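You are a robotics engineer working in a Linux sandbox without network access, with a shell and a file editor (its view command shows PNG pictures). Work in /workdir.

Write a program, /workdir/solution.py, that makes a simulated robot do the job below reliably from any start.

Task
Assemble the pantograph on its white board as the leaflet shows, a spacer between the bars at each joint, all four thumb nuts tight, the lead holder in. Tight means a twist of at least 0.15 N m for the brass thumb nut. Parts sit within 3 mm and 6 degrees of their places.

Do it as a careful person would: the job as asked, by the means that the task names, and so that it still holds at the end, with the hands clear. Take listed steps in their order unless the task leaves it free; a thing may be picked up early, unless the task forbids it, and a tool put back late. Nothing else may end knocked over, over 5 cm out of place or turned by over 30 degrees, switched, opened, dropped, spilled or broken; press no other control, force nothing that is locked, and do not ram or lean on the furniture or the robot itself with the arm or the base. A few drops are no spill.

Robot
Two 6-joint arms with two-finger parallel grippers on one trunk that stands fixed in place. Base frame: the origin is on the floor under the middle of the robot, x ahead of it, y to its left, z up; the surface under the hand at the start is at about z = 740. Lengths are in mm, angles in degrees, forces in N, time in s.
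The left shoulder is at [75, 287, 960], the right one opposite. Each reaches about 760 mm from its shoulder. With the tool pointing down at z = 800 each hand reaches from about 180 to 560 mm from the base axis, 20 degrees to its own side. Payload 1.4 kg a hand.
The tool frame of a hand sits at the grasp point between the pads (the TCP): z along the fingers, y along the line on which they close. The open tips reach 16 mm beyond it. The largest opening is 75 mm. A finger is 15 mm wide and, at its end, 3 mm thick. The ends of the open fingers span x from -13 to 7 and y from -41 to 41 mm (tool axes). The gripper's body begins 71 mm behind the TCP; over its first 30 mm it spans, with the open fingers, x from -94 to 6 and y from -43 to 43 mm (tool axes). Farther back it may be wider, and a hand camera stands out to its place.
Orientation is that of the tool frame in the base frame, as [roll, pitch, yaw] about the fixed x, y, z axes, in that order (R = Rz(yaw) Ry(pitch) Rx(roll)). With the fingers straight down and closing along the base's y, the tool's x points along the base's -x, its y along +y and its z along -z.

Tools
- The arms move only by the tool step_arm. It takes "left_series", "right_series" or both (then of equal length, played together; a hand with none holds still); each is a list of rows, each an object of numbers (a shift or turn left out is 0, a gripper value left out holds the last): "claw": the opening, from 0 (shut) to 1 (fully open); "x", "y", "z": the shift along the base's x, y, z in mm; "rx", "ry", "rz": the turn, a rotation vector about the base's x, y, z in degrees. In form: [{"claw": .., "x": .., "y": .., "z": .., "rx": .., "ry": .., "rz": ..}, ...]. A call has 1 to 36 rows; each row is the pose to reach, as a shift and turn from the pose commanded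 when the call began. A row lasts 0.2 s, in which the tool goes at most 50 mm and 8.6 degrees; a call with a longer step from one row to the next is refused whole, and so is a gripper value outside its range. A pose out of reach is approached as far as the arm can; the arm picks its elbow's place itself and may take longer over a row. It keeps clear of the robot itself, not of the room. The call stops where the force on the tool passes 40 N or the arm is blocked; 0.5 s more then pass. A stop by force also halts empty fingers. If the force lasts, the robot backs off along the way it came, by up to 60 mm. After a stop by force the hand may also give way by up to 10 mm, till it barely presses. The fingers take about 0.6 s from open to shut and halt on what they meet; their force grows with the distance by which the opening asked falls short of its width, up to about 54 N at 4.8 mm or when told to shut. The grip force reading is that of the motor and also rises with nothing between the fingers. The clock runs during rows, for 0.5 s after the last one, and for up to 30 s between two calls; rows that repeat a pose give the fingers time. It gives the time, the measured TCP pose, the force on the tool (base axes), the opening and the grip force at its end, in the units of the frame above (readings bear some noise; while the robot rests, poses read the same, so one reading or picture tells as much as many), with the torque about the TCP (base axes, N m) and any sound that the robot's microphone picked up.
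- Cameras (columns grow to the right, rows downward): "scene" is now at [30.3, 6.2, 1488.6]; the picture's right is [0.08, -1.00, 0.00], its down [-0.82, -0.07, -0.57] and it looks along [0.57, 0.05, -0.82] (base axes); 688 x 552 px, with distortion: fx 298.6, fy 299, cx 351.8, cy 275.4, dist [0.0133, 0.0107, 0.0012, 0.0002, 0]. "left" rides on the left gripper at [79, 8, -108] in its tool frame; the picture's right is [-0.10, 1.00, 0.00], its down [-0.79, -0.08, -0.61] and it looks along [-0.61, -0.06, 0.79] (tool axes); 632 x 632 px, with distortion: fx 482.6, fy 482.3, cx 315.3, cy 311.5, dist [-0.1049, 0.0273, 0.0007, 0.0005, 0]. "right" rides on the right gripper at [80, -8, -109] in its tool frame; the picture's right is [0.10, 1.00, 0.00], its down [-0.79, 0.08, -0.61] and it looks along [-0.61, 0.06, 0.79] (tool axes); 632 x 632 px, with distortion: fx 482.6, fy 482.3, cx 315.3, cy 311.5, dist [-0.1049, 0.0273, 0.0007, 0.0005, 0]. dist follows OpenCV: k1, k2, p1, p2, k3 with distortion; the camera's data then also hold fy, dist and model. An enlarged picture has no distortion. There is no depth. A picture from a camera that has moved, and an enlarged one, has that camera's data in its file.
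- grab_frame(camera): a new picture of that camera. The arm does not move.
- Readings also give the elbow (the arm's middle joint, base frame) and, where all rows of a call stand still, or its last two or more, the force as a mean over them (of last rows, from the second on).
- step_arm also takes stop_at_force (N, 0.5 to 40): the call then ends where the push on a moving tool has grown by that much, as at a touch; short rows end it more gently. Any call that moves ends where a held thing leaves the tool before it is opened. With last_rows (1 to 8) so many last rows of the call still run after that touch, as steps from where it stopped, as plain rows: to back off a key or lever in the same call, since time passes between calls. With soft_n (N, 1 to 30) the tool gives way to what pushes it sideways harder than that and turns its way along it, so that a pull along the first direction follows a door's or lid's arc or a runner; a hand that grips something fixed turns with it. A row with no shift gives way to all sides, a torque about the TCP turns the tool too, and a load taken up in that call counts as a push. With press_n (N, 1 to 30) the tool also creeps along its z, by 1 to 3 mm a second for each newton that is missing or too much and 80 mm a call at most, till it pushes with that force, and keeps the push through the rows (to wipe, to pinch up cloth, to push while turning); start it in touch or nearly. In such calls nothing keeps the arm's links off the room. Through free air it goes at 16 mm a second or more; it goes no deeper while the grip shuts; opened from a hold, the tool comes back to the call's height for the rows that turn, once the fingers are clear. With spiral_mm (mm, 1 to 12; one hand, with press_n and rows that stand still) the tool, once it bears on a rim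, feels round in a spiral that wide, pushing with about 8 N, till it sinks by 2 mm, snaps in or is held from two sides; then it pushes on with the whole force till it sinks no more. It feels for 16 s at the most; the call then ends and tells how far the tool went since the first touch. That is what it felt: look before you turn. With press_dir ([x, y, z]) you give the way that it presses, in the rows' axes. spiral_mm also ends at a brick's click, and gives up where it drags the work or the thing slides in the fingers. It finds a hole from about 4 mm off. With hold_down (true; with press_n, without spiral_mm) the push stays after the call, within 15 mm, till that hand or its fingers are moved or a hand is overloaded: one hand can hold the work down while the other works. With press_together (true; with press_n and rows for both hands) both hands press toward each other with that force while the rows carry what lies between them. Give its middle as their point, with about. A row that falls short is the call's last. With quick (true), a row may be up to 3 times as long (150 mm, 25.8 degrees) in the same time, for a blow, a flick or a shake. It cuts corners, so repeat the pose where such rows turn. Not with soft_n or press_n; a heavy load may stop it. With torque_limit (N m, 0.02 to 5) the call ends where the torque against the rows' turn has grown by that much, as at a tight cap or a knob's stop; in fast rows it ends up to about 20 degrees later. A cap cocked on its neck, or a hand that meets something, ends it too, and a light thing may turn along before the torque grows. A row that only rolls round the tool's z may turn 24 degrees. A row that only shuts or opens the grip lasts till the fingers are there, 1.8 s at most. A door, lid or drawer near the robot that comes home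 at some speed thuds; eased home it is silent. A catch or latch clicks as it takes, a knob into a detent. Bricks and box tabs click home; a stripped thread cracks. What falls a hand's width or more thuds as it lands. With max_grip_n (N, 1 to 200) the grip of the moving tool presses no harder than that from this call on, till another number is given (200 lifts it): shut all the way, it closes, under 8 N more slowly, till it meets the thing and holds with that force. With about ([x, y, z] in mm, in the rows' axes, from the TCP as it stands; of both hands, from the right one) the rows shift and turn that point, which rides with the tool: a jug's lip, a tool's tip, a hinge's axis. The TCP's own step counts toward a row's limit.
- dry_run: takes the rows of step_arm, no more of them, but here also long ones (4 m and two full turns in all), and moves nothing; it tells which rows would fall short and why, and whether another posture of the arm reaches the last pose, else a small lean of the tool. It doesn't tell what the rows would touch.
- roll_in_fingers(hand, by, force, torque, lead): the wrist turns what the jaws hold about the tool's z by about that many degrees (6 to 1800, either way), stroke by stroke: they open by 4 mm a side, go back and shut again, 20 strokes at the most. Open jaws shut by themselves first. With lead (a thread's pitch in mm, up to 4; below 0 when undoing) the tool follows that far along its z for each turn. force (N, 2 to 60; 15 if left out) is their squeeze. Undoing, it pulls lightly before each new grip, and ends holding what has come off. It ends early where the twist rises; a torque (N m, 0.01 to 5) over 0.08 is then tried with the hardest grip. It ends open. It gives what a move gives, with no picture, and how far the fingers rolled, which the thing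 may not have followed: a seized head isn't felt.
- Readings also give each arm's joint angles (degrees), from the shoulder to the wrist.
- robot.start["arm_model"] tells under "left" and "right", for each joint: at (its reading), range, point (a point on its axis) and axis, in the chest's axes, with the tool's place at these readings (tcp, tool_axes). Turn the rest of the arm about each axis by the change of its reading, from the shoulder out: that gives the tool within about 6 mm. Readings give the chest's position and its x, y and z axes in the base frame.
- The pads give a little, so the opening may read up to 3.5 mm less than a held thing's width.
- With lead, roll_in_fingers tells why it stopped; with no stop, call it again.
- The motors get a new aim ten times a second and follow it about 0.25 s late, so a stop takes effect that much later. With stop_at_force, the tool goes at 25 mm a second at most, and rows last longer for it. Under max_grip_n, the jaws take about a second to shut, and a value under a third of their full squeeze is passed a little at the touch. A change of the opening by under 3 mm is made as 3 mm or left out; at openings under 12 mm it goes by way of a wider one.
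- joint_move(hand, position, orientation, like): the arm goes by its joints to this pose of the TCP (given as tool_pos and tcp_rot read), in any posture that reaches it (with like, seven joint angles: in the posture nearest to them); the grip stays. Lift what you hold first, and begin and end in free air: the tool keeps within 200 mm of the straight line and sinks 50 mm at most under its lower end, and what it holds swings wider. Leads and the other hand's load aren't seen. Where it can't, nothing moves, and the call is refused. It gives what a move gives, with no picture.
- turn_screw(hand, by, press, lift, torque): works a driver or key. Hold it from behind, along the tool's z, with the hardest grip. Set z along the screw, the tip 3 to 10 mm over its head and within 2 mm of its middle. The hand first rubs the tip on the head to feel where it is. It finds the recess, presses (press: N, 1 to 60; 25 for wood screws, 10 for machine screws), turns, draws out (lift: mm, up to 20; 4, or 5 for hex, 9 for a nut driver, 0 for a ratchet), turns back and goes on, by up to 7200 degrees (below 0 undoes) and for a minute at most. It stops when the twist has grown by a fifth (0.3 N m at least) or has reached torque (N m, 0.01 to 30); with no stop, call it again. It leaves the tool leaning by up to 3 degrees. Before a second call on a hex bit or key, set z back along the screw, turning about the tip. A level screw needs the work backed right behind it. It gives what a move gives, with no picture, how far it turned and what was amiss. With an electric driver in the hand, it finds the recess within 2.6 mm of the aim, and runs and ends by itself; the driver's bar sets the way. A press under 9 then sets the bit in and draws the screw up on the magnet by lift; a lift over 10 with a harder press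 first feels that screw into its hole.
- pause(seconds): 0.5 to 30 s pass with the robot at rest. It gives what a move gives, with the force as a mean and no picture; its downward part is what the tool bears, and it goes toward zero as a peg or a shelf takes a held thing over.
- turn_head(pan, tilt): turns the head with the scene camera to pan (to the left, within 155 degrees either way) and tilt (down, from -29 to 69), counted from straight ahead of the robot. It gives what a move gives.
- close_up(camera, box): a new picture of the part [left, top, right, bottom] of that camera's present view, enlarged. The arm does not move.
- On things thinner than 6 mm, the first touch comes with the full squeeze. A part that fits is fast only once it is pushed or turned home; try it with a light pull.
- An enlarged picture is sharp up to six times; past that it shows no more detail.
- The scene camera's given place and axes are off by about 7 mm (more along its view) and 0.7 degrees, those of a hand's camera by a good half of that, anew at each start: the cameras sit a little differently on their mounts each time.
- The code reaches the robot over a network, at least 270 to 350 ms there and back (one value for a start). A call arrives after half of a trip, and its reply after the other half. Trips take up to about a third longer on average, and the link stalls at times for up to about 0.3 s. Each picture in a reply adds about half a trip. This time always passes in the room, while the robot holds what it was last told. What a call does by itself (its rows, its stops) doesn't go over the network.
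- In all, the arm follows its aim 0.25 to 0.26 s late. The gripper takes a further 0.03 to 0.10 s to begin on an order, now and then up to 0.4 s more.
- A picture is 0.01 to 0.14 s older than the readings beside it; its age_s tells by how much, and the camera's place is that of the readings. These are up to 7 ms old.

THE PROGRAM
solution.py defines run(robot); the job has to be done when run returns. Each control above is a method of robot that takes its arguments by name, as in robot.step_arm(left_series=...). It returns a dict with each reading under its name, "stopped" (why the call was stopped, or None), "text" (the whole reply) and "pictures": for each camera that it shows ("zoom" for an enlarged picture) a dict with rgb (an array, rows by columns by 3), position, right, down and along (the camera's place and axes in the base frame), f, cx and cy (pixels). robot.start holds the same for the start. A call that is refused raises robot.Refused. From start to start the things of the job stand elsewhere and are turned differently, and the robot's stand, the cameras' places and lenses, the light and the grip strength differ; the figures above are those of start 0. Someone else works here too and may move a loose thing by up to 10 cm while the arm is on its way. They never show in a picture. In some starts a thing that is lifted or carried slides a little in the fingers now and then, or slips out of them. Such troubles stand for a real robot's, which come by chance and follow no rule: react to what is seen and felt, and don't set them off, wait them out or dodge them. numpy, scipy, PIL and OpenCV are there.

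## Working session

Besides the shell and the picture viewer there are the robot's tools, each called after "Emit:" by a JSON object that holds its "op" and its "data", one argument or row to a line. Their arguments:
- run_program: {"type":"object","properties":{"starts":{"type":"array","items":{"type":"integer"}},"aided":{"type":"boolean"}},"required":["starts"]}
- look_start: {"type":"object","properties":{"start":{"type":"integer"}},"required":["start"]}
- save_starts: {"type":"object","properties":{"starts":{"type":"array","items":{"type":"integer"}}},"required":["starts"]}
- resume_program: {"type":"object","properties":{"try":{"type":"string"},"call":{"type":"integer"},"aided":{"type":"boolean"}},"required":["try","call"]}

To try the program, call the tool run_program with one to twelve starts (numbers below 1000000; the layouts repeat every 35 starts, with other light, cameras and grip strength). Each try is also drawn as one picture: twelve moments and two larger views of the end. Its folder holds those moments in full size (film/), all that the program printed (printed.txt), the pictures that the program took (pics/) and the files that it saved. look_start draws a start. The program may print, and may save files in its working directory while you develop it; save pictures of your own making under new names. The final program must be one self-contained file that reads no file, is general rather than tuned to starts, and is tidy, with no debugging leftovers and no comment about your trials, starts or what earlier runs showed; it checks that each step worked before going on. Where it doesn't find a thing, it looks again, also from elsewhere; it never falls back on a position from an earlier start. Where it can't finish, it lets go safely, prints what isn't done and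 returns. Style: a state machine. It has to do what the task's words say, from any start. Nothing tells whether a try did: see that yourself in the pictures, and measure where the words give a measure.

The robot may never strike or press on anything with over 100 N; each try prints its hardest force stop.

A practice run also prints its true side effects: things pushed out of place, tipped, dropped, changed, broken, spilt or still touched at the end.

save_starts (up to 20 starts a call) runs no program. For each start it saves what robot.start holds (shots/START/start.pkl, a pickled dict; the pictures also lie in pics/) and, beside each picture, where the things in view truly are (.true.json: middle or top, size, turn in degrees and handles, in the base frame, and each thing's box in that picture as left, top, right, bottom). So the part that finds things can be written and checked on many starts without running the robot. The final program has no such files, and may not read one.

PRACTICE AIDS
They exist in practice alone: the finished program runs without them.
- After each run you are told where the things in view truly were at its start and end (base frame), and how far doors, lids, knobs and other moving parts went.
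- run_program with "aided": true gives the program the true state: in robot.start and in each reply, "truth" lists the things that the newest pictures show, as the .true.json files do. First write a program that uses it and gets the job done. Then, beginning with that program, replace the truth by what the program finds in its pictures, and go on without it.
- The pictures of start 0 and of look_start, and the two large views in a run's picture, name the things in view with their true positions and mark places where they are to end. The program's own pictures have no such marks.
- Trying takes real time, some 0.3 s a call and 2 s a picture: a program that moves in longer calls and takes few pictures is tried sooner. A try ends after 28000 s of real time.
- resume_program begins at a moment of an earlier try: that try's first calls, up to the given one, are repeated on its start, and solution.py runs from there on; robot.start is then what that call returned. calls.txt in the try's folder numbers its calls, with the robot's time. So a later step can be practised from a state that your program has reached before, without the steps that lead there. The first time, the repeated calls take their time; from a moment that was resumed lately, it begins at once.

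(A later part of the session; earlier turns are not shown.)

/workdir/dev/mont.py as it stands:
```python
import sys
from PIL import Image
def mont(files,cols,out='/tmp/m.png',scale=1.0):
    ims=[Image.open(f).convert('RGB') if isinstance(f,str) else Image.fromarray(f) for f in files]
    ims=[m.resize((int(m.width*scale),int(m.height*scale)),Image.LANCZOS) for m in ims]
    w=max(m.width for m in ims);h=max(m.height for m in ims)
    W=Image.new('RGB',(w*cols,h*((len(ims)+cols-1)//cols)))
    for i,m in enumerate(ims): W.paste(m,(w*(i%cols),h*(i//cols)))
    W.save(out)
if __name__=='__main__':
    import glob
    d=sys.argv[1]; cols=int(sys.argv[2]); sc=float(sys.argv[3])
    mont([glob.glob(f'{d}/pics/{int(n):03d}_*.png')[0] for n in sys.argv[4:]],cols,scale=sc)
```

```bash
cd /workdir/dev; cat kin.py vis.py shapes.py
```

```text
import functools
import itertools
import math
from dataclasses import dataclass
import numpy as np
import cv2
from scipy.optimize import least_squares
from scipy.spatial import ConvexHull
from scipy.spatial.transform import Rotation

EX, EY, EZ = np.eye(3)
CONVEX, CONCAVE, ROD_LEFT, ROD_RIGHT = range(4)
SIDE = {"left": 1.0, "right": -1.0}
JOINT_LOW = np.array([-148.0, -88.0, 2.0, -88.0, 2.0, -118.0])
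JOINT_HIGH = np.array([173.0, 118.0, 175.0, 88.0, 178.0, 118.0])
UPPER_ARM, FOREARM, FOREARM_BEND, WRIST_LINK = 264.0, 252.24, 13.76, 74.0
WRIST_IN_TOOL = np.array([-44.0, 0.0, -166.3])

def unit(v):
    return np.asarray(v, float) / (np.linalg.norm(v) + 1e-12)

def rot(vector):
    return cv2.Rodrigues(np.radians(np.asarray(vector, float)))[0]

def rotvec(R):
    return np.degrees(cv2.Rodrigues(np.ascontiguousarray(R))[0][:, 0])

def pose(R=None, p=(0, 0, 0)):
    T = np.eye(4)
    if R is not None:
        T[:3, :3] = R
    T[:3, 3] = p
    return T

def inv(T):
    return pose(T[:3, :3].T, -T[:3, :3].T @ T[:3, 3])

def apply(T, points):
    return np.asarray(points, float) @ T[:3, :3].T + T[:3, 3]

def tool_rot(yaw, pitch=0.0):
    return turn(2, yaw) @ turn(1, 180 - pitch)

def arm_base(hand):
    return np.array([60.0, 300.0 * SIDE[hand], 960.0])

def turn(axis, angle):
    """The rotation about a coordinate axis (0, 1 or 2)."""
    c, s = math.cos(math.radians(angle)), math.sin(math.radians(angle))
    R = np.eye(3)
    i, j = (axis + 1) % 3, (axis + 2) % 3
    R[i, i], R[i, j], R[j, i], R[j, j] = c, -s, s, c
    return R

def forward(hand, q):
    """The tool pose for six joint angles."""
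    s = SIDE[hand]
    a, b, c = math.radians(q[1]), math.radians(q[1] + q[2] - FOREARM_BEND), math.radians(q[1] + q[2] + q[3])
    wrist = [20 + UPPER_ARM * math.sin(a) + FOREARM * math.sin(b) + WRIST_LINK * math.sin(c), 0.0,
             UPPER_ARM * math.cos(a) + FOREARM * math.cos(b) + WRIST_LINK * math.cos(c)]
    heading = turn(2, -s * q[0])
    R = heading @ turn(1, q[1] + q[2] + q[3]) @ turn(0, -s * (q[4] - 90)) @ turn(2, -s * q[5])
    return pose(R, arm_base(hand) + heading @ wrist - R @ WRIST_IN_TOOL)

def gravity_loads(hand, q):
    """Rough torques (N m) that the arm's own weight puts on its joints."""
    s = SIDE[hand]
    link = turn(1, q[1] + q[2] + q[3])
    grip = link @ turn(0, -s * (q[4] - 90)) @ [0.0, 0.0, 76.0]
    wrist = 0.0108 * WRIST_LINK * link[0, 2] + 0.0069 * grip[0]
    elbow = wrist + 0.0196 * FOREARM * math.sin(math.radians(q[1] + q[2] - FOREARM_BEND))
    shoulder = elbow + 0.030 * UPPER_ARM * math.sin(math.radians(q[1]))
    return np.array([0.0, shoulder, elbow, wrist, 0.0069 * s * grip[1] * link[0, 0], 0.0])

def inverse(hand, T):
    s = SIDE[hand]
    R = T[:3, :3]
    w = apply(T, WRIST_IN_TOOL) - arm_base(hand)
    az = math.atan2(w[1], w[0])
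    c, n = math.cos(az), math.sin(az)
    M = np.array([[c, n, 0], [-n, c, 0], [0, 0, 1]]) @ R
    lean = math.atan2(M[0, 2], M[2, 2]) % (2 * math.pi)
    swing = math.asin(max(-1, min(1, -M[1, 2])))
    roll = math.atan2(M[1, 0], M[1, 1])
    r = math.hypot(w[0], w[1]) - 20 - WRIST_LINK * math.sin(lean)
    z = w[2] - WRIST_LINK * math.cos(lean)
    d = math.hypot(r, z)
    spare = UPPER_ARM + FOREARM - d
    d = min(d, UPPER_ARM + FOREARM - 1e-6)
    bend = math.acos(max(-1,(d * d - UPPER_ARM ** 2 - FOREARM ** 2) / (2 * UPPER_ARM * FOREARM)))
    q1 = math.atan2(r, z) - math.atan2(FOREARM * math.sin(bend), UPPER_ARM + FOREARM * math.cos(bend))
    q = np.degrees([-s * az, q1, bend, lean - q1 - bend, -s * swing, -s * roll])
    return q + [0, 0, FOREARM_BEND, -FOREARM_BEND, 90, 0], spare

def shifted(T, shift):
    return pose(T[:3, :3], T[:3, 3] + shift)

def difference(a, b):
    """The shift and the rotation vector that take pose b to pose a."""
    return np.r_[a[:3, 3] - b[:3, 3], rotvec(a[:3, :3] @ b[:3, :3].T)]

def displaced(T, change):
    return pose(rot(change[3:]) @ T[:3, :3], T[:3, 3] + change[:3])

def flat(x, y, z, yaw=0.0):
    return pose(turn(2, yaw), (x, y, z))

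def heading(vector):
    return math.degrees(math.atan2(vector[1], vector[0]))

def tilt(T):
    return math.degrees(math.acos(np.clip(T[2, 2], -1, 1)))
class View:
    """One picture with its lens and the pose of its camera."""

    def __init__(self, picture, camera=None):
        self.rgb = np.asarray(picture["rgb"])
        self.focal = np.array([picture["f"], picture.get("fy", picture["f"])], float)
        self.centre = np.array([picture["cx"], picture["cy"]], float)
        self.dist = np.asarray(picture.get("dist", np.zeros(5)), float)
        axes = np.column_stack([picture["right"], picture["down"], picture["along"]])
        u, _, v = np.linalg.svd(axes)
        self.told = pose(u @ v, picture["position"])
        self.camera = self.told if camera is None else camera
        self.size = np.array(self.rgb.shape[1::-1])
        self._tone, self._tensors = None, {}

    def project(self, points):
        p = apply(inv(self.camera), points)
        xy = p[..., :2] / np.maximum(p[..., 2:], 1.0)
        x, y = xy[..., 0], xy[..., 1]
        r2 = np.minimum(x * x + y * y, 2.5)
        k1, k2, p1, p2, _ = self.dist
        gain = 1 + k1 * r2 + k2 * r2 * r2
        bent = np.stack([x * gain + 2 * p1 * x * y + p2 * (r2 + 2 * x * x),
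                         y * gain + p1 * (r2 + 2 * y * y) + 2 * p2 * x * y], -1)
        return bent * self.focal + self.centre

    def rays(self, pixels):
        matrix = np.array([[self.focal[0], 0, self.centre[0]], [0, self.focal[1], self.centre[1]], [0, 0, 1]])
        xy = cv2.undistortPoints(np.asarray(pixels, float).reshape(-1, 1, 2), matrix, self.dist)[:, 0]
        return np.c_[xy, np.ones(len(xy))] @ self.camera[:3, :3].T

    def on_plane(self, pixels, z):
        rays, eye = self.rays(pixels), self.camera[:3, 3]
        return eye + rays * ((z - eye[2]) / rays[:, 2])[:, None]

    def scale(self, point):
        """Pixels to the millimetre at a point."""
        return self.focal[0] / max(apply(inv(self.camera), point)[2], 20.0)

    def inside(self, pixels, border=3):
        return np.all((pixels > border) & (pixels < self.size - 1 - border), axis=-1)

    @property
    def tone(self):
        if self._tone is None:
            self._tone = np.log(cv2.GaussianBlur(self.rgb.astype(np.float32), (0, 0), 0.6) + 40.0)
        return self._tone

    def tensor(self, blur):
        """Products of the colour gradients, scaled so that a step reads about its height."""
        if blur not in self._tensors:
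            soft = cv2.GaussianBlur(self.tone, (0, 0), blur)
            gain = 2.5 * math.hypot(blur, 1.0) / 8
            gx, gy = cv2.Sobel(soft, cv2.CV_32F, 1, 0) * gain, cv2.Sobel(soft, cv2.CV_32F, 0, 1) * gain
            self._tensors[blur] = np.dstack([(gx * gx).mean(2), (gx * gy).mean(2), (gy * gy).mean(2)])
        return self._tensors[blur]


def sample(image, pixels):
    flat = np.asarray(pixels, np.float32).reshape(-1, 2)
    pad = -len(flat) % 1024
    grid = np.r_[flat, np.zeros((pad, 2), np.float32)].reshape(-1, 1024, 2)
    out = cv2.remap(image, grid[..., 0], grid[..., 1], cv2.INTER_LINEAR, borderMode=cv2.BORDER_REPLICATE)
    return out.reshape(len(flat) + pad, -1)[:len(flat)].reshape(pixels.shape[:-1] + (-1,))
class Shape:
    """A rigid thing as convex solids (for hiding and touching) and sampled edges (for fitting)."""

    STEP = 0.5

    def __init__(self):
        self.solids = []
        self.edges = np.zeros((0, 14))

    def _add(self, points, tangents, first, second, radius, mode):
        columns = [np.broadcast_to(c, points.shape) for c in (points, tangents, first, second)]
        extra = np.broadcast_to([radius, mode], (len(points), 2))
        self.edges = np.r_[self.edges, np.hstack(columns + [extra])]
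        return self

    def line(self, a, b, first=(0, 0, 1), second=(0, 0, 0), radius=0.0, mode=CONVEX):
        a, b = np.asarray(a, float), np.asarray(b, float)
        count = max(1, int(np.linalg.norm(b - a) / self.STEP))
        points = a + np.outer((np.arange(count) + 0.5) / count, b - a)
        return self._add(points, unit(b - a), first, second, radius, mode)

    def ring(self, radius, z, up=1.0, out=1.0, mode=CONVEX, at=(0, 0)):
        angles = np.linspace(0, 2 * np.pi, int(2 * np.pi * radius / self.STEP), endpoint=False)
        radial = np.c_[np.cos(angles), np.sin(angles), 0 * angles]
        return self._add(radial * radius + [at[0], at[1], z], np.cross(EZ, radial), EZ * up, radial * out, 0.0, mode)

    def rod(self, radius, low, high, at=(0, 0)):
        for mode in (ROD_LEFT, ROD_RIGHT):
            self.line([*at, low], [*at, high], (0, 0, 0), (0, 0, 0), radius, mode)
        return self

    def hull(self, points):
        points = np.asarray(points, float)
        planes = np.unique(np.round(ConvexHull(points).equations, 5), axis=0)
        centre = (points.min(0) + points.max(0)) / 2
        self.solids.append((planes, centre, np.linalg.norm(points - centre, axis=1).max(), points))
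        return self

    def block(self, low, high):
        return self.hull(list(itertools.product(*zip(low, high))))

    def drum(self, radius, low, high, at=(0, 0)):
        angles = np.radians(np.arange(0, 360, 22.5))
        return self.hull([[at[0] + radius * math.cos(a), at[1] + radius * math.sin(a), z]
                          for a in angles for z in (low, high)])

    def box(self, low, high, radius=0.0, foot=True):
        """A block with its twelve edges, rounded by radius; those of its foot may be left out."""
        inner = np.array([low, high], float) + [[radius], [-radius]]
        for k in range(3):
            i, j = (k + 1) % 3, (k + 2) % 3
            for si, sj in itertools.product((0, 1), (0, 1)):
                ends = inner.copy()
                ends[:, i], ends[:, j] = inner[si, i], inner[sj, j]
                if foot or ends[1, 2] > inner[0, 2]:
                    self.line(*ends, np.eye(3)[i] * (2 * si - 1), np.eye(3)[j] * (2 * sj - 1), radius)
        return self.block(low, high)

    def outline(self, eye, stride=1):
        """The edge points and tangents that face an eye, and which way is out on the silhouette."""
        e = self.edges[stride // 2::stride]
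        point, tangent, first, second, radius, mode = e[:, :3], e[:, 3:6], e[:, 6:9], e[:, 9:12], e[:, 12:13], e[:, 13]
        ray = eye - point
        ray /= np.linalg.norm(ray, axis=1, keepdims=True)
        facing = np.c_[(first * ray).sum(1), (second * ray).sum(1)]
        seen = facing > 0.02
        is_rod = mode >= ROD_LEFT
        keep = np.where(mode == CONCAVE, (facing > 0.12).all(1), seen.any(1) | is_rod)
        across = np.cross(tangent, ray)
        length = np.linalg.norm(across, axis=1, keepdims=True)
        across /= length + 1e-9
        sign = np.where(is_rod, np.where(mode == ROD_LEFT, 1.0, -1.0), np.sign((across * (first + second)).sum(1)))
        crease = seen.all(1)
        out = np.where(crease[:, None], (first + second) * 0.7071, across * sign[:, None])
        keep &= length[:, 0] > 0.2
        rim = (~crease & (np.abs(second).sum(1) > 0) | is_rod)[:, None]
        return (point + radius * out)[keep], tangent[keep], (out * rim)[keep]


def hidden(points, eye, things, margin=-0.35):
    """Which points lie behind one of the things, as seen from the eye."""
    result = np.zeros(len(points), bool)
    for shape, T, *grow in things:
        to_local = inv(T)
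        start, rays = apply(to_local, eye), (points - eye) @ T[:3, :3]
        length2 = (rays * rays).sum(1)
        extra = grow[0] if grow else margin
        for planes, centre, radius, _ in shape.solids:
            share = np.clip(rays @ (centre - start) / length2, 0, 1)
            near = ((start + rays * share[:, None] - centre) ** 2).sum(1) < (radius + abs(extra)) ** 2
            index = np.flatnonzero(near & ~result)
            if len(index):
                slope = rays[index] @ planes[:, :3].T
                cut = (extra - planes[:, :3] @ start - planes[:, 3]) / np.where(np.abs(slope) < 1e-9, 1e-9, slope)
                enter = np.where(slope <= -1e-9, cut, 0).max(1)
                leave = np.where(slope > -1e-9, cut, 1).min(1)
                result[index] = np.maximum(enter, 0) < np.minimum(leave, 1)
    return result
```

```bash
cd /workdir/dev; cat parts.py fit.py arm.py devlib.py e1.py
```

```text
LINK_X, LINK_Y = 90.0, 61.0
LINK = math.hypot(LINK_X, LINK_Y)
ROW = -83.0
SPOTS = {"anchor": (ROW, 2 * LINK_Y), "tracer": (ROW, 0.0), "pencil": (ROW, -2 * LINK_Y),
         "left": (ROW + LINK_X, LINK_Y), "right": (ROW + LINK_X, -LINK_Y), "top": (ROW + 2 * LINK_X, 0.0)}
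BOARD_TOP, POCKET_DEPTH = 12.0, 6.0


def make_board():
    shape = Shape().box([-125, -148, -BOARD_TOP], [125, 148, 0], foot=False)
    shape.solids = []
    at = SPOTS["anchor"]
    shape.ring(14, 2, at=at).ring(9, 12, at=at).rod(9, 5, 12, at).rod(3, 14, 32, at).ring(2, 34, at=at)
    return shape.drum(14, 0, 2, at).drum(9, 2, 12, at).drum(3, 12, 34, at)


def make_pocket(outer=11.4, inner=10.4, chamfer=1.0, depth=POCKET_DEPTH):
    shape = Shape()
    for out in (EX, EY, -EX, -EY):
        along = np.cross(EZ, out)
        shape.line(out * outer - along * 10, out * outer + along * 10)
        for z, reach in ((chamfer, 8.0), (depth, 5.5)):
            middle = out * inner - EZ * z
            shape.line(middle - along * reach, middle + along * reach, EZ, -out, mode=CONCAVE)
    return shape


def make_pivot(block=18.0, r=0.7, stud=3.0, length=47.0, tip=2.0):
    shape = Shape().box([-10, -10, 0], [10, 10, block], r)
    return shape.rod(stud, block + 1, length - 1.5).ring(tip, length).drum(3, block, length)


def make_socket(block=29.0, r=0.3, sleeve=7.0, length=41.0, lip=6.0):
    shape = Shape().box([-10, -10, 0], [10, 10, block], r)
    shape.rod(sleeve, block + 0.5, length - 2).ring(lip, length).ring(sleeve, block, mode=CONCAVE)
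    return shape.drum(sleeve, block, length)


def make_spacer(radius=10.0, hole=3.3, height=4.0):
    shape = Shape().ring(radius, height).ring(radius, 0, up=-1).ring(hole, height, out=0).ring(hole, 0, up=-1, out=0)
    return shape.rod(radius, 0.5, height - 0.5).drum(radius, 0, height)


def make_nut(radius=12.3, hole=3.3, foot=3.0, height=13.0):
    shape = Shape().ring(radius, height).ring(radius, foot, up=-1).ring(hole, height, out=0)
    return shape.rod(radius, foot + 0.5, height - 0.5).drum(radius, foot, height).drum(7, 0, foot)
def visible_edges(view, things, covers=(), spacing=4.0):
    """Edge points of the things that the view shows: points, tangents and outward directions."""
    eye = view.camera[:3, 3]
    found = [(np.zeros((0, 3)),) * 3]
    for shape, T in things:
        stride = int(np.clip(spacing / view.scale(T[:3, 3]) / Shape.STEP, 1, 24))
        points, tangents, outward = shape.outline(apply(inv(T), eye), stride)
        found.append((apply(T, points), tangents @ T[:3, :3].T, outward @ T[:3, :3].T))
    points, tangents, outward = (np.concatenate(part) for part in zip(*found))
    local = apply(inv(view.camera), points)
    keep = (local[:, 2] > 30) & (np.abs(local[:, :2]).max(1) < 1.3 * local[:, 2]) & view.inside(view.project(points), 5)
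    points, tangents, outward = points[keep], tangents[keep], outward[keep]
    keep = ~hidden(points, eye, list(things) + list(covers))
    return points[keep], tangents[keep], outward[keep]


def edge_normals(view, points, tangents):
    pixels = view.project(points)
    along = view.project(points + 0.2 * tangents) - pixels
    along /= np.linalg.norm(along, axis=-1, keepdims=True) + 1e-9
    return pixels, np.stack([-along[..., 1], along[..., 0]], -1)


def edge_strength(tensor, pixels, normals):
    """Between 0 and 1: how clearly an edge of that direction runs through each pixel."""
    J = sample(tensor, pixels)
    nx, ny = normals[..., 0], normals[..., 1]
    across = np.maximum(J[..., 0] * nx * nx + 2 * J[..., 1] * nx * ny + J[..., 2] * ny * ny, 0)
    height = np.sqrt(across)
    return height / (height + 0.08) * (across / (J[..., 0] + J[..., 2] + 1e-5)) ** 3


def nearest_edges(view, pixels, normals, reach):
    """For each point the offset along its normal to the likeliest edge, and that edge's height."""
    steps = np.arange(-math.ceil(reach) - 2, math.ceil(reach) + 3.0)
    along = normals[:, ::-1] * [1, -1]
    line = pixels[:, None] + steps[None, :, None] * normals[:, None]
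    profile = sum(sample(view.tone, line + k * along[:, None]) for k in (-2.0, -1.0, 0.0, 1.0, 2.0)) / 5
    slope = np.sqrt(((profile[:, 2:] - profile[:, :-2]) ** 2).mean(2))
    before, middle, after = slope[:, :-2], slope[:, 1:-1], slope[:, 2:]
    peak = (middle >= before) & (middle > after)
    merit = peak * middle / (middle + 0.1) * np.exp(-0.7 * (steps[2:-2] / reach) ** 2)
    best = np.arange(len(pixels)), merit.argmax(1)
    shift = 0.5 * (before[best] - after[best]) / (before[best] - 2 * middle[best] + after[best] - 1e-9)
    return steps[2:-2][best[1]] + np.clip(shift, -0.5, 0.5), middle[best] * peak[best]


def twist(frame, vector):
    """The motion by a shift (mm) and a turn (degrees) that are given in a frame."""
    return frame @ pose(rot(vector[3:]), vector[:3]) @ inv(frame)


def moved(things, motion):
    return [(shape, motion @ T, *rest) for shape, T, *rest in things]


@dataclass
class Fit:
    motion: np.ndarray
    vector: np.ndarray
    spread: np.ndarray
    support: float
    count: int


def fit_edges(shots, frame, sigma, start=None, reach=(6, 4, 3, 2, 2), noise=1.0):
    """Moves things as one body till their edges lie on those in the pictures.

    Each shot is a view, the things to fit in it and the things that may cover them.
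    sigma is the expected size of the motion along and about the axes of the frame.
    """
    vector = np.zeros(6) if start is None else np.array(start, float)
    prior = np.diag(1 / np.maximum(sigma, 1e-4) ** 2)
    information, support, count = prior, 0.0, 0
    for width in reach:
        motion = twist(frame, vector)
        rows, misses, heights = [np.zeros((0, 6))], [np.zeros(0)], [np.zeros(0)]
        for view, things, covers in shots:
            points, tangents, _ = visible_edges(view, moved(things, motion), covers)
            if not len(points):
                continue
            pixels, normals = edge_normals(view, points, tangents)
            miss, height = nearest_edges(view, pixels, normals, width)
            rest = apply(inv(motion), points)
            rows.append(np.column_stack([((view.project(apply(twist(frame, vector + 0.02 * e), rest)) - pixels)
                                          * normals).sum(1) / 0.02 for e in np.eye(6)]))
            misses.append(miss)
            heights.append(height)
        J, miss, height = np.concatenate(rows), np.concatenate(misses), np.concatenate(heights)
        count = len(miss)
        if count < 8:
            return Fit(motion, vector, np.asarray(sigma, float), 0.0, count)
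        trust = height ** 2 / (height ** 2 + 0.04 ** 2) / noise ** 2
        step = np.zeros(6)
        for tolerance in np.geomspace(width * 0.6, max(0.6, width * 0.25), 5):
            weight = trust / (1 + ((miss - J @ step) / tolerance) ** 2) ** 2
            information = J.T @ (J * weight[:, None]) + prior
            step = np.linalg.solve(information, J.T @ (weight * miss) - prior @ vector)
        vector = vector + step
        support = float(np.mean((np.abs(miss - J @ step) < 1.2) & (height > 0.025)))
    return Fit(twist(frame, vector), vector, np.sqrt(np.diag(np.linalg.inv(information))), support, count)


def search_edges(view, things, frame, vectors, covers=(), blur=1.5, limit=260):
    """The edge strength that the things gather under each of many trial motions."""
    points, tangents, _ = visible_edges(view, things, covers)
    if len(points) < 8:
        return np.zeros(len(vectors))
    chosen = np.linspace(0, len(points) - 1, min(limit, len(points))).astype(int)
    local, ways = apply(inv(frame), points[chosen]), tangents[chosen] @ frame[:3, :3]
    scores = []
    for part in np.array_split(np.asarray(vectors, float), len(vectors) // 1500 + 1):
        turn = frame[:3, :3] @ Rotation.from_rotvec(np.radians(part[:, 3:])).as_matrix()
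        trial = local @ turn.transpose(0, 2, 1) + apply(frame, part[:, :3])[:, None]
        pixels, normals = edge_normals(view, trial, ways @ turn.transpose(0, 2, 1))
        scores.append((edge_strength(view.tensor(blur), pixels, normals) * view.inside(pixels)).mean(1))
    return np.concatenate(scores)


def grid(*ranges):
    """All combinations of the values -half ... half in steps, for pairs (half, step)."""
    axes = [np.arange(-int(half / step), int(half / step) + 1) * step if half else [0.0] for half, step in ranges]
    return np.array(list(itertools.product(*axes)), float)
FINGER_NEAR, FINGER_TIP, FULL_OPENING = 5.5, 16.0, 75.0
FINGER_SLICES = ((16.0, -4.5, 2.6), (-10.3, -27.0, 7.3), (-35.0, -52.0, 16.5), (-54.0, -96.0, 26.0))
ERROR_MEAN = np.r_[0, 0, -4.0, 0, -1.4, 0, np.zeros(6), 0, 0.04, 0.1, 0.2, 0.2, 0, np.zeros(6)]
ERROR_SIGMA = np.r_[9, 9, 5, 0.7, 0.7, 1.0, 1, 1.5, 1.5, 3, 3, 4, 1e-3, 0.04, 0.1, 0.3, 0.4, 1e-3, 1, 1, 1, 0.4, 0.4, 0.4]


@functools.lru_cache(maxsize=64)
def gripper_shape(gap, side):
    """The hand with its fingers, body, wrist and camera, in the tool's frame."""
    shape = Shape()
    for s in (1, -1):
        for lower, upper in zip(FINGER_SLICES, FINGER_SLICES[1:]):
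            shape.hull([[x, s * (gap / 2 + y), z] for z, far, thick in (lower, upper)
                        for x in (FINGER_NEAR, far) for y in (0, thick)])
    half = max(gap / 2 + 27, 46)
    shape.block([-97, -half, -92], [7, half, -54]).block([-96, -30, -150], [-14, 30, -92])
    shape.block([-125, -50, -275], [0, 50, -145]).block([-20, 8 * side - 6, -127], [80, 8 * side + 6, -111])
    return shape.hull([[x, 8 * side + y, z] for x, z in ((70, -115), (88, -101), (102, -119), (84, -133))
                       for y in (-13, 13)])


def finger_outline(gap):
    """The edges of the fingertips as the hand's own camera sees them."""
    shape = Shape()
    for s in (1, -1):
        points = [[FINGER_NEAR, s * (gap / 2 + y), z] for z, y in ((13.7, 3.0), (-10.3, 7.3), (-19.3, 10.7))]
            shape.line(a, b, EX)
        for _ in range(8):
            shape.line([FINGER_NEAR, s * (gap / 2 + 1.55), 15.95], [FINGER_NEAR, s * (gap / 2 + 2.05), 15.95], EX)
    return shape


class Arm:
    """One arm. All poses given to it and by it are true ones; it learns how they differ from its readings."""

    def __init__(self, robot, hand):
        self.robot, self.hand = robot, hand
        self.read = forward(hand, np.delete(robot.start["arm_model"][hand]["at"], 2))
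        self.aim = self.read.copy()
        self.told_mount = inv(self.read) @ View(robot.start["pictures"][hand]).told
        self.mount = self.told_mount.copy()
        self.lens = View(robot.start["pictures"][hand])
        self.error, self.samples = ERROR_MEAN.copy(), []
        self.play = np.zeros(6)
        self.gap = robot.start[hand + "_finger_gap"]
        self.force, self.torque, self.squeeze = np.zeros(3), np.zeros(3), 0.0
        self.reply = robot.start

    def modelled(self, read, error):
        q, _ = inverse(self.hand, read)
        bent = forward(self.hand, q + error[6:12] + error[12:18] * gravity_loads(self.hand, q))
        change = difference(bent, forward(self.hand, q))
        return twist(pose(None, arm_base(self.hand)), error[:6]) @ displaced(read, change) @ displaced(np.eye(4), error[18:])

    def actual(self, read):
        return displaced(self.modelled(read, self.error), self.play)

    def reading_for(self, T, rounds=3):
        read = T
        for _ in range(rounds):
            read = displaced(read, difference(T, self.actual(read)))
        return read

    @property
    def pose(self):
        return self.actual(self.read)

    @property
    def target(self):
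        return self.actual(self.aim)

    @property
    def shape(self):
        return gripper_shape(round(self.gap), SIDE[self.hand])

    def learn(self, read, measured, spread):
        """Adds a measured tool pose to the calibration and solves it anew."""
        self.samples.append((read, measured, 1 / np.hypot([0.8, 0.8, 0.45, 0.14, 0.14, 0.14], spread)))
        for _ in range(2):
            rows, misses = [], []
            for seen, true, weight in self.samples:
                here = self.modelled(seen, self.error)
                miss = difference(true, here) * weight
                trust = 1.0 if len(self.samples) < 5 else 1 / math.sqrt(1 + (miss @ miss) / 30)
                rows.append(trust * weight[:, None] * np.column_stack(
                    [difference(self.modelled(seen, self.error + 0.01 * e), here) / 0.01 for e in np.eye(24)]))
                misses.append(trust * miss)
            J, prior = np.concatenate(rows), np.diag(ERROR_SIGMA ** -2.0)
            self.error = self.error + np.linalg.solve(
                J.T @ J + prior, J.T @ np.concatenate(misses) - prior @ (self.error - ERROR_MEAN))
        self.play = np.zeros(6)

    def reach_margin(self, T):
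        """How far a pose lies within the arm's reach: about millimetres or degrees, below 0 outside it."""
        q, spare = inverse(self.hand, self.reading_for(T, 2))
        return min(spare, np.min(q - JOINT_LOW), np.min(JOINT_HIGH - q))

    def note(self, reply):
        self.reply = reply
        angles = reply[self.hand + "_tcp_rot"]
        self.read = pose(turn(2, angles[2]) @ turn(1, angles[1]) @ turn(0, angles[0]), reply[self.hand + "_tool_pos"])
        self.gap, self.squeeze = reply[self.hand + "_finger_gap"], reply[self.hand + "_grip_force"]
        self.force, self.torque = np.array(reply[self.hand + "_wrist_force"]), np.array(reply[self.hand + "_ft_torque"])

    def play_rows(self, poses, gaps=None, free=True, **options):
        """Runs poses as rows, 36 a call. Returns why it was stopped, or None."""
        reads = [self.reading_for(T) for T in poses]
        gaps = np.broadcast_to(np.nan if gaps is None else gaps, len(reads))
        for first in range(0, len(reads), 36):
            rows = []
            for read, gap in zip(reads[first:first + 36], gaps[first:first + 36]):
                row = dict(zip(("x", "y", "z", "rx", "ry", "rz"), map(float, difference(read, self.aim))))
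                rows.append(row if np.isnan(gap) else dict(row, claw=float(np.clip(gap / FULL_OPENING, 0, 1))))
            self.note(self.robot.step_arm(**{self.hand + "_series": rows}, **options))
            self.aim = reads[first + len(rows) - 1]
            if self.reply["stopped"]:
                self.aim = self.read.copy()
                return self.reply["stopped"]
        if free:
            lag = difference(self.read, self.aim)
            lost = np.linalg.norm(lag[:3]) > 5 or np.linalg.norm(lag[3:]) > 2
            self.aim = displaced(self.aim, lag * (1.0 if lost else 0.15))
        return None

    def move(self, T, speed=120.0, gap=None, hold=0, **options):
        """Goes straight to a pose, at about that many millimetres a second."""
        start = self.target
        change = difference(T, start)
        count = math.ceil(max(np.linalg.norm(change[:3]) / (0.2 * speed), np.linalg.norm(change[3:]) / 5.0, 1e-3))
        shares = np.arange(1, count + 1) / count
        if count > 3:
            shares = 0.5 * shares + 0.25 * (1 - np.cos(np.pi * shares))
        return self.play_rows([displaced(start, change * k) for k in shares] + [T] * hold, gap, **options)

    def grip(self, gap, rows=1, **options):
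        return self.play_rows([self.target] * rows, gap, free=False, **options)

    def look(self, point=None, span=70.0):
        """A picture from the hand's camera, enlarged round a point if one is given."""
        self.lens.camera = self.pose @ self.mount
        view = take_picture(self.robot, self.hand, self.lens, point, span)
        self.read = view.told @ inv(self.told_mount)
        view.camera = self.pose @ self.mount
        return view


def take_picture(robot, camera, lens, point, span):
    if point is None:
        return View(robot.grab_frame(camera=camera)["pictures"][camera])
    half = np.clip(span / 2 * lens.scale(point), lens.size[0] / 12, lens.size[0] / 2 - 1) * lens.size / lens.size[0]
    centre = np.clip(lens.project(point), half, lens.size - half)
    box = [int(round(v)) for v in (*(centre - half), *(centre + half))]
    return View(robot.close_up(camera=camera, box=box)["pictures"]["zoom"])
import os,json,glob,pickle
from PIL import Image
from kin import *
from mont import mont
np.set_printoptions(suppress=True,linewidth=170,precision=2)
D=os.path.dirname(os.path.abspath(__file__))
for _f in open(D+'/order.txt').read().split()[1:]:
    exec(compile(open(D+'/'+_f).read(),_f,'exec'))
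def loadpic(run,n):
    f=glob.glob(f'/workdir/runs/{run}*/pics/{n:03d}_*.png')[0]
    p=json.load(open(f[:-4]+'.json')); p['rgb']=np.array(Image.open(f).convert('RGB')); return p
def loadlog(run):
    return pickle.load(open(glob.glob(f'/workdir/runs/{run}*/log.pkl')[0],'rb'))
def draw(view,things,covers=(),up=1,img=None,col=(255,0,255),gamma=0.7):
    if img is None:
        img=cv2.resize(((view.rgb/255.)**gamma*255).astype(np.uint8),None,fx=up,fy=up,interpolation=cv2.INTER_CUBIC)
    p=view.project(visible_edges(view,things,covers)[0])
    for u in (p+0.5)*up-0.5: cv2.circle(img,(int(u[0]*16),int(u[1]*16)),10,col,-1,cv2.LINE_AA,4)
    return img
def run(robot):
    arms={h:Arm(robot,h) for h in SIDE}
    for h,a in arms.items():
        s=SIDE[h]
        T=pose(tool_rot(62*s,10),[180,525*s,975])
        q0=inverse(h,a.aim)[0]; q1=inverse(h,a.reading_for(T))[0]
        n=int(np.abs(q1-q0).max()/5)+3
        a.play_rows([a.actual(forward(h,q0+(q1-q0)*k/n)) for k in range(1,n+1)])
    robot.turn_head(pan=0,tilt=56)
    v=take_picture(robot,'scene',None,None,0)
    B=np.array([t for t in robot.start['truth'] if t['name']=='pantograph board'][0]['centre'])
    M=np.array([t for t in robot.start['truth'] if t['name']=='long brown bar'][0]['centre'])
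    take_picture(robot,'scene',v,B-[0,0,10],400)
    take_picture(robot,'scene',v,M+[0,30,-10],540)
    take_picture(robot,'scene',v,M+[0,-590,-10],540)
```

```bash
cd /workdir; ls runs; ls runs/008_start0 runs/008_start0/pics; cat dev/mont.py; python3 dev/mont.py runs/008_start0 2 1 $(ls runs/008_start0/pics | grep png | cut -c1-3 | sort -u | tail -4)
```

```text
003_start9
004_start9
005_start10
006_start10
007_start10
007_start3
008_start0
008_start1
008_start12
008_start13
008_start19
008_start25
008_start3
008_start32
008_start4
008_start5
008_start7
008_start9
runs/008_start0:
calls.txt
film
film.png
pics
printed.txt
solution.py

runs/008_start0/pics:
000_left.json
000_left.png
000_right.json
000_right.png
000_scene.json
000_scene.png
006_scene.json
006_scene.png
007_zoom.json
007_zoom.png
008_zoom.json
008_zoom.png
009_zoom.json
009_zoom.png
import sys
from PIL import Image
def mont(files,cols,out='/tmp/m.png',scale=1.0):
    ims=[Image.open(f).convert('RGB') if isinstance(f,str) else Image.fromarray(f) for f in files]
    ims=[m.resize((int(m.width*scale),int(m.height*scale)),Image.LANCZOS) for m in ims]
    w=max(m.width for m in ims);h=max(m.height for m in ims)
    W=Image.new('RGB',(w*cols,h*((len(ims)+cols-1)//cols)))
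    for i,m in enumerate(ims): W.paste(m,(w*(i%cols),h*(i//cols)))
    W.save(out)
if __name__=='__main__':
    import glob
    d=sys.argv[1]; cols=int(sys.argv[2]); sc=float(sys.argv[3])
    mont([glob.glob(f'{d}/pics/{int(n):03d}_*.png')[0] for n in sys.argv[4:]],cols,scale=sc)
```

View /tmp/m.png

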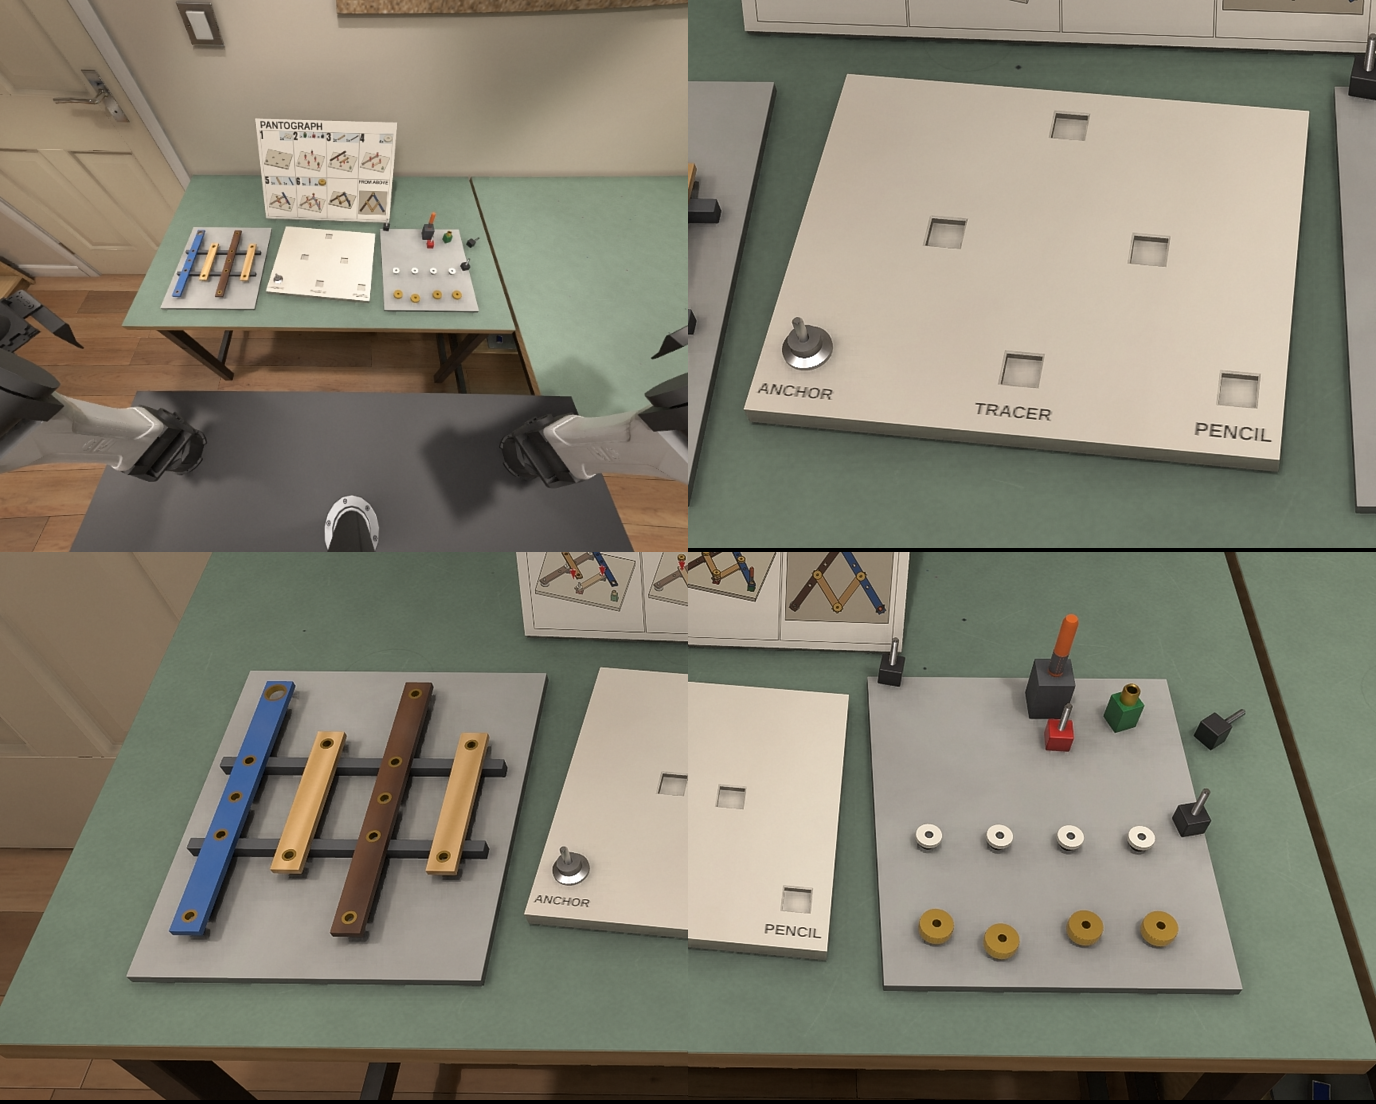

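```bash
cd /workdir; python3 - <<'E'
import json,glob
t=json.load(open(glob.glob('shots/0/pics/*scene*.true.json')[0]))
print(type(t))
for x in (t if isinstance(t,list) else t['things'] if 'things' in t else t.values()): print(json.dumps(x)[:330])
E
```

```text
<class 'dict'>
{"name": "pantograph board", "centre": [565.0, 92.0, 763.0], "size": [296.0, 250.0, 46.0], "yaw": -95.0, "tilt": 0, "foot_top_z": [740.0, 786.0], "box": [316, 230, 393, 309]}
{"name": "long brown bar", "centre": [553.0, 375.0, 764.0], "size": [243.0, 22.0, 6.0], "yaw": 0.0, "tilt": 0, "foot_top_z": [761.0, 767.0], "box": [232, 244, 257, 293]}
{"name": "short pale bar", "centre": [553.0, 435.0, 764.0], "size": [135.0, 22.0, 6.0], "yaw": 0.0, "tilt": 0, "foot_top_z": [761.0, 767.0], "box": [217, 256, 233, 275]}
{"name": "long blue bar", "centre": [553.0, 493.0, 764.0], "size": [243.0, 22.0, 6.0], "yaw": 0.0, "tilt": 0, "foot_top_z": [761.0, 767.0], "box": [191, 269, 208, 289]}
{"name": "short pale bar", "centre": [553.0, 317.0, 764.0], "size": [135.0, 22.0, 6.0], "yaw": 0.0, "tilt": 0, "foot_top_z": [761.0, 767.0], "box": [257, 241, 275, 278]}
{"name": "black pivot", "centre": [652.0, -384.0, 750.0], "size": [20.0, 20.0, 47.0], "yaw": 115.0, "tilt": 90, "foot_top_z": [740.0, 760.0]}
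{"name": "white spacer", "centre": [528.0, -125.0, 759.0], "size": [20.0, 20.0, 4.0], "yaw": -90.0, "tilt": 0, "foot_top_z": [757.0, 761.0], "box": [409, 275, 416, 281]}
{"name": "black pivot", "centre": [547.0, -333.0, 772.0], "size": [20.0, 20.0, 47.0], "yaw": 102.0, "tilt": 0, "foot_top_z": [749.0, 796.0]}
{"name": "white spacer", "centre": [528.0, -180.0, 759.0], "size": [20.0, 20.0, 4.0], "yaw": -90.0, "tilt": 0, "foot_top_z": [757.0, 761.0], "box": [427, 276, 434, 283]}
{"name": "black pivot", "centre": [702.0, -105.0, 772.0], "size": [20.0, 20.0, 47.0], "yaw": -12.0, "tilt": 0, "foot_top_z": [749.0, 796.0], "box": [401, 225, 409, 238]}
{"name": "white spacer", "centre": [528.0, -235.0, 759.0], "size": [20.0, 20.0, 4.0], "yaw": -90.0, "tilt": 0, "foot_top_z": [757.0, 761.0]}
{"name": "red tracer pivot", "centre": [631.0, -240.0, 772.0], "size": [20.0, 20.0, 47.0], "yaw": -93.0, "tilt": 0, "foot_top_z": [749.0, 796.0]}
{"name": "white spacer", "centre": [528.0, -290.0, 759.0], "size": [20.0, 20.0, 4.0], "yaw": -90.0, "tilt": 0, "foot_top_z": [757.0, 761.0]}
{"name": "green pencil socket", "centre": [654.0, -296.0, 769.0], "size": [20.0, 20.0, 41.0], "yaw": -69.0, "tilt": 0, "foot_top_z": [749.0, 790.0]}
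{"name": "orange lead holder", "centre": [670.0, -235.0, 803.0], "size": [12.0, 12.0, 100.0], "yaw": -90.0, "tilt": 1, "foot_top_z": [753.0, 853.0], "box": [447, 222, 455, 238]}
{"name": "brass thumb nut", "centre": [448.0, -125.0, 755.0], "size": [25.0, 25.0, 13.0], "yaw": -90.0, "tilt": 0, "foot_top_z": [749.0, 762.0], "box": [408, 297, 417, 306]}
```

```bash
cd /workdir; python3 - <<'E'
import sys; sys.path.insert(0,'dev')
from mont import mont
import glob
fs=[glob.glob(f'runs/008_start{s}/pics/009_zoom.png')[0] for s in (1,3,4,5,7,9,12,13,19)]
mont(fs,3,scale=0.8)
E
```

```text
Traceback (most recent call last):
  File "<stdin>", line 4, in <module>
IndexError: list index out of range
```

View /tmp/m.png

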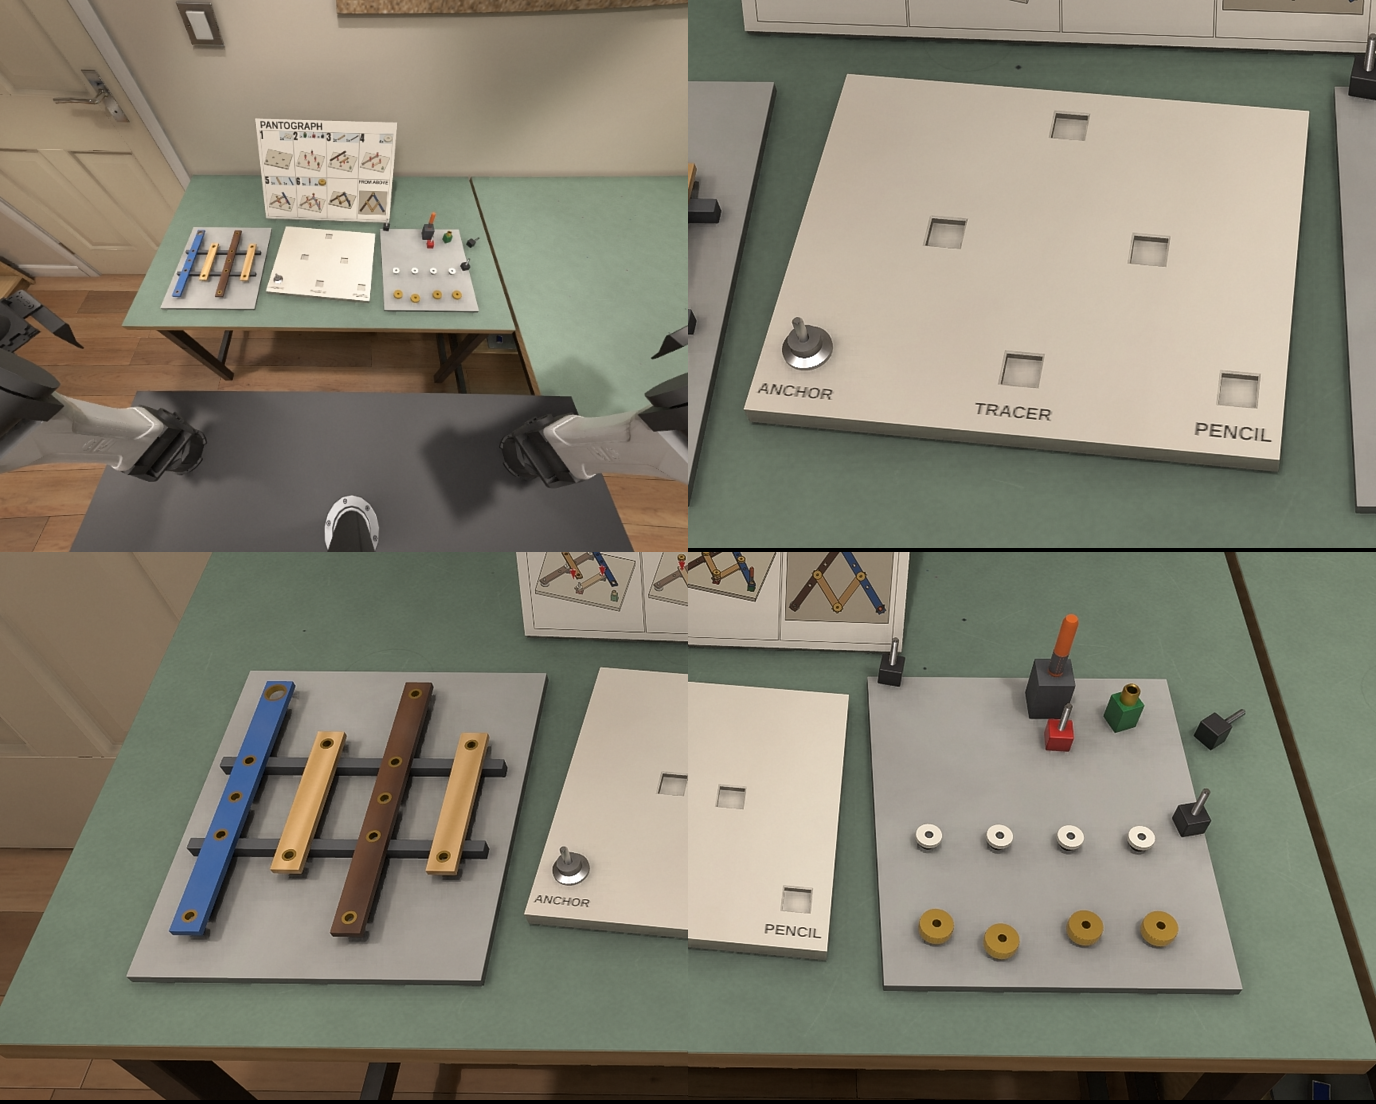

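```bash
cd /workdir; python3 - <<'E'
import sys; sys.path.insert(0,'dev')
from mont import mont
import glob
fs=[sorted(glob.glob(f'runs/008_start{s}/pics/*_zoom.png'))[-1] for s in (1,3,4,5,7,9,12,13,19)]
mont(fs,3,scale=0.8)
E
python3 - <<'E'
import json,glob,math
for s in range(35):
    T={}
    for f in glob.glob(f'/workdir/shots/{s}/pics/*.true.json'):
        t=json.load(open(f))
        L=t['things'] if 'things' in t else list(t.values())
        for x in L: T[(x['name'],tuple(x['centre']))]=x
    B=[x for x in T.values() if 'board' in x['name']][0]; Br=[x for x in T.values() if 'brown' in x['name']][0]
    out=f"{s:2d} B{B['centre'][0]:.0f},{B['centre'][1]:.0f},{B['yaw']+90:.0f} L{Br['centre'][0]:.0f},{Br['centre'][1]:.0f} |"
    for x in T.values():
        if 'pivot' in x['name'] or 'socket' in x['name']:
            c=x['centre']; out+=f" {x['name'][0]}{c[0]:.0f},{c[1]:.0f}"+(f"/t{x['tilt']}" if x['tilt']>3 else '')
    print(out)
E
```

```text
 0 B565,92,-5 L553,375 | b652,-384/t90 b547,-333 b702,-105 r631,-240 g654,-296
 1 B431,106,-2 L403,375 | b262,-110 b430,-141 b401,-47/t71 r321,-324 g517,-276
 2 B485,139,2 L503,425 | b627,-75 b439,-123 b359,-158 r605,-260 g401,-287
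 3 B502,156,-1 L503,425 | b463,-39 b581,-185 b577,-2/t72 r575,-127 g442,-87
 4 B569,102,1 L553,375 | b699,-330 b567,-310 b510,-54/t71 r681,-146 g622,-224
 5 B471,57,0 L453,325 | b382,-107/t77 b393,-380 b458,-101/t74 r442,-376 g537,-348
 6 B467,80,-1 L453,375 | b601,-196 b454,-344 b639,-161/t90 r405,-337 g494,-237
 7 B408,180,1 L403,475 | b426,-5 b501,-95 b595,-63/t90 r407,-223 g454,-134
 8 B459,94,-3 L453,375 | b550,-378/t90 b539,-252 b611,-277 r482,-303 g564,-185
 9 B568,-5,0 L553,275 | b720,-226/t28 b612,-426 b426,-148/t90 r562,-430 g595,-231
10 B430,3,2 L453,275 | b258,-418/t90 b579,-288 b544,-192 r549,-239 g486,-380
11 B586,90,3 L553,375 | b572,-115 b640,-202 b361,-170/t90 r678,-197 g487,-139
12 B420,148,5 L403,425 | b580,-31/t63 b426,-217 b394,-332/t90 r541,-216 g320,-280
13 B568,145,0 L553,425 | b667,-5/t67 b533,-276 b507,-39 r679,-265 g588,-209
14 B469,150,0 L503,425 | b689,-250/t90 b472,-281 b686,-165/t90 r547,-229 g603,-140
15 B494,2,3 L503,275 | b528,-152/t72 b585,-326 b368,-427 r624,-389 g538,-385
16 B520,2,-1 L503,275 | b557,-150/t67 b615,-286 b645,-236 r601,-434 g548,-355
17 B440,194,-3 L453,475 | b602,-212 b553,-29 b309,-161 r390,-280/t90 g534,-149
18 B526,50,2 L503,325 | b553,-175 b606,-366 b682,-164/t90 r534,-219 g514,-387
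19 B438,43,0 L453,325 | b602,-316 b499,-243 b620,-267/t26 r583,-207 g494,-312
20 B450,52,-1 L453,325 | b511,-102/t70 b389,-190 b545,-159 r542,-343 g476,-317
21 B449,89,0 L453,375 | b648,-254/t90 b387,-278 b602,-324 r393,-127 g488,-329
22 B480,201,4 L453,475 | b462,-1 b474,-73 b560,-18 r497,-237 g593,-197
23 B533,-5,2 L553,275 | b697,-186 b688,-403 b489,-187 r619,-312 g573,-418
24 B491,159,-1 L503,425 | b460,-19 b599,-274 b577,-1/t74 r554,-244 g545,-173
25 B527,36,-3 L553,325 | b694,-98/t90 b611,-351 b696,-227 r530,-435/t90 g672,-377
26 B446,89,-1 L453,375 | b611,-309 b474,-196 b543,-108 r453,-338 g549,-173
27 B480,96,6 L503,375 | b690,-175/t90 b513,-211 b685,-121/t90 r619,-181 g508,-327
28 B398,0,3 L403,275 | b368,-475/t90 b478,-327 b466,-216 r443,-390 g525,-410
29 B498,139,-3 L503,425 | b544,-50 b412,-278 b359,-266 r629,-292 g602,-127
30 B536,99,-1 L503,375 | b644,-300 b435,-223 b605,-80 r579,-224 g552,-333
31 B428,90,2 L403,375 | b257,-288 b414,-168 b483,-102 r513,-197 g541,-270
32 B419,-15,1 L453,275 | b631,-194/t58 b454,-434 b306,-335 r555,-367 g540,-279
33 B514,152,2 L503,425 | b468,-1/t69 b569,-252 b567,-66 r440,-152 g597,-115
34 B532,-5,3 L503,275 | b539,-190 b640,-252 b507,-490/t90
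```

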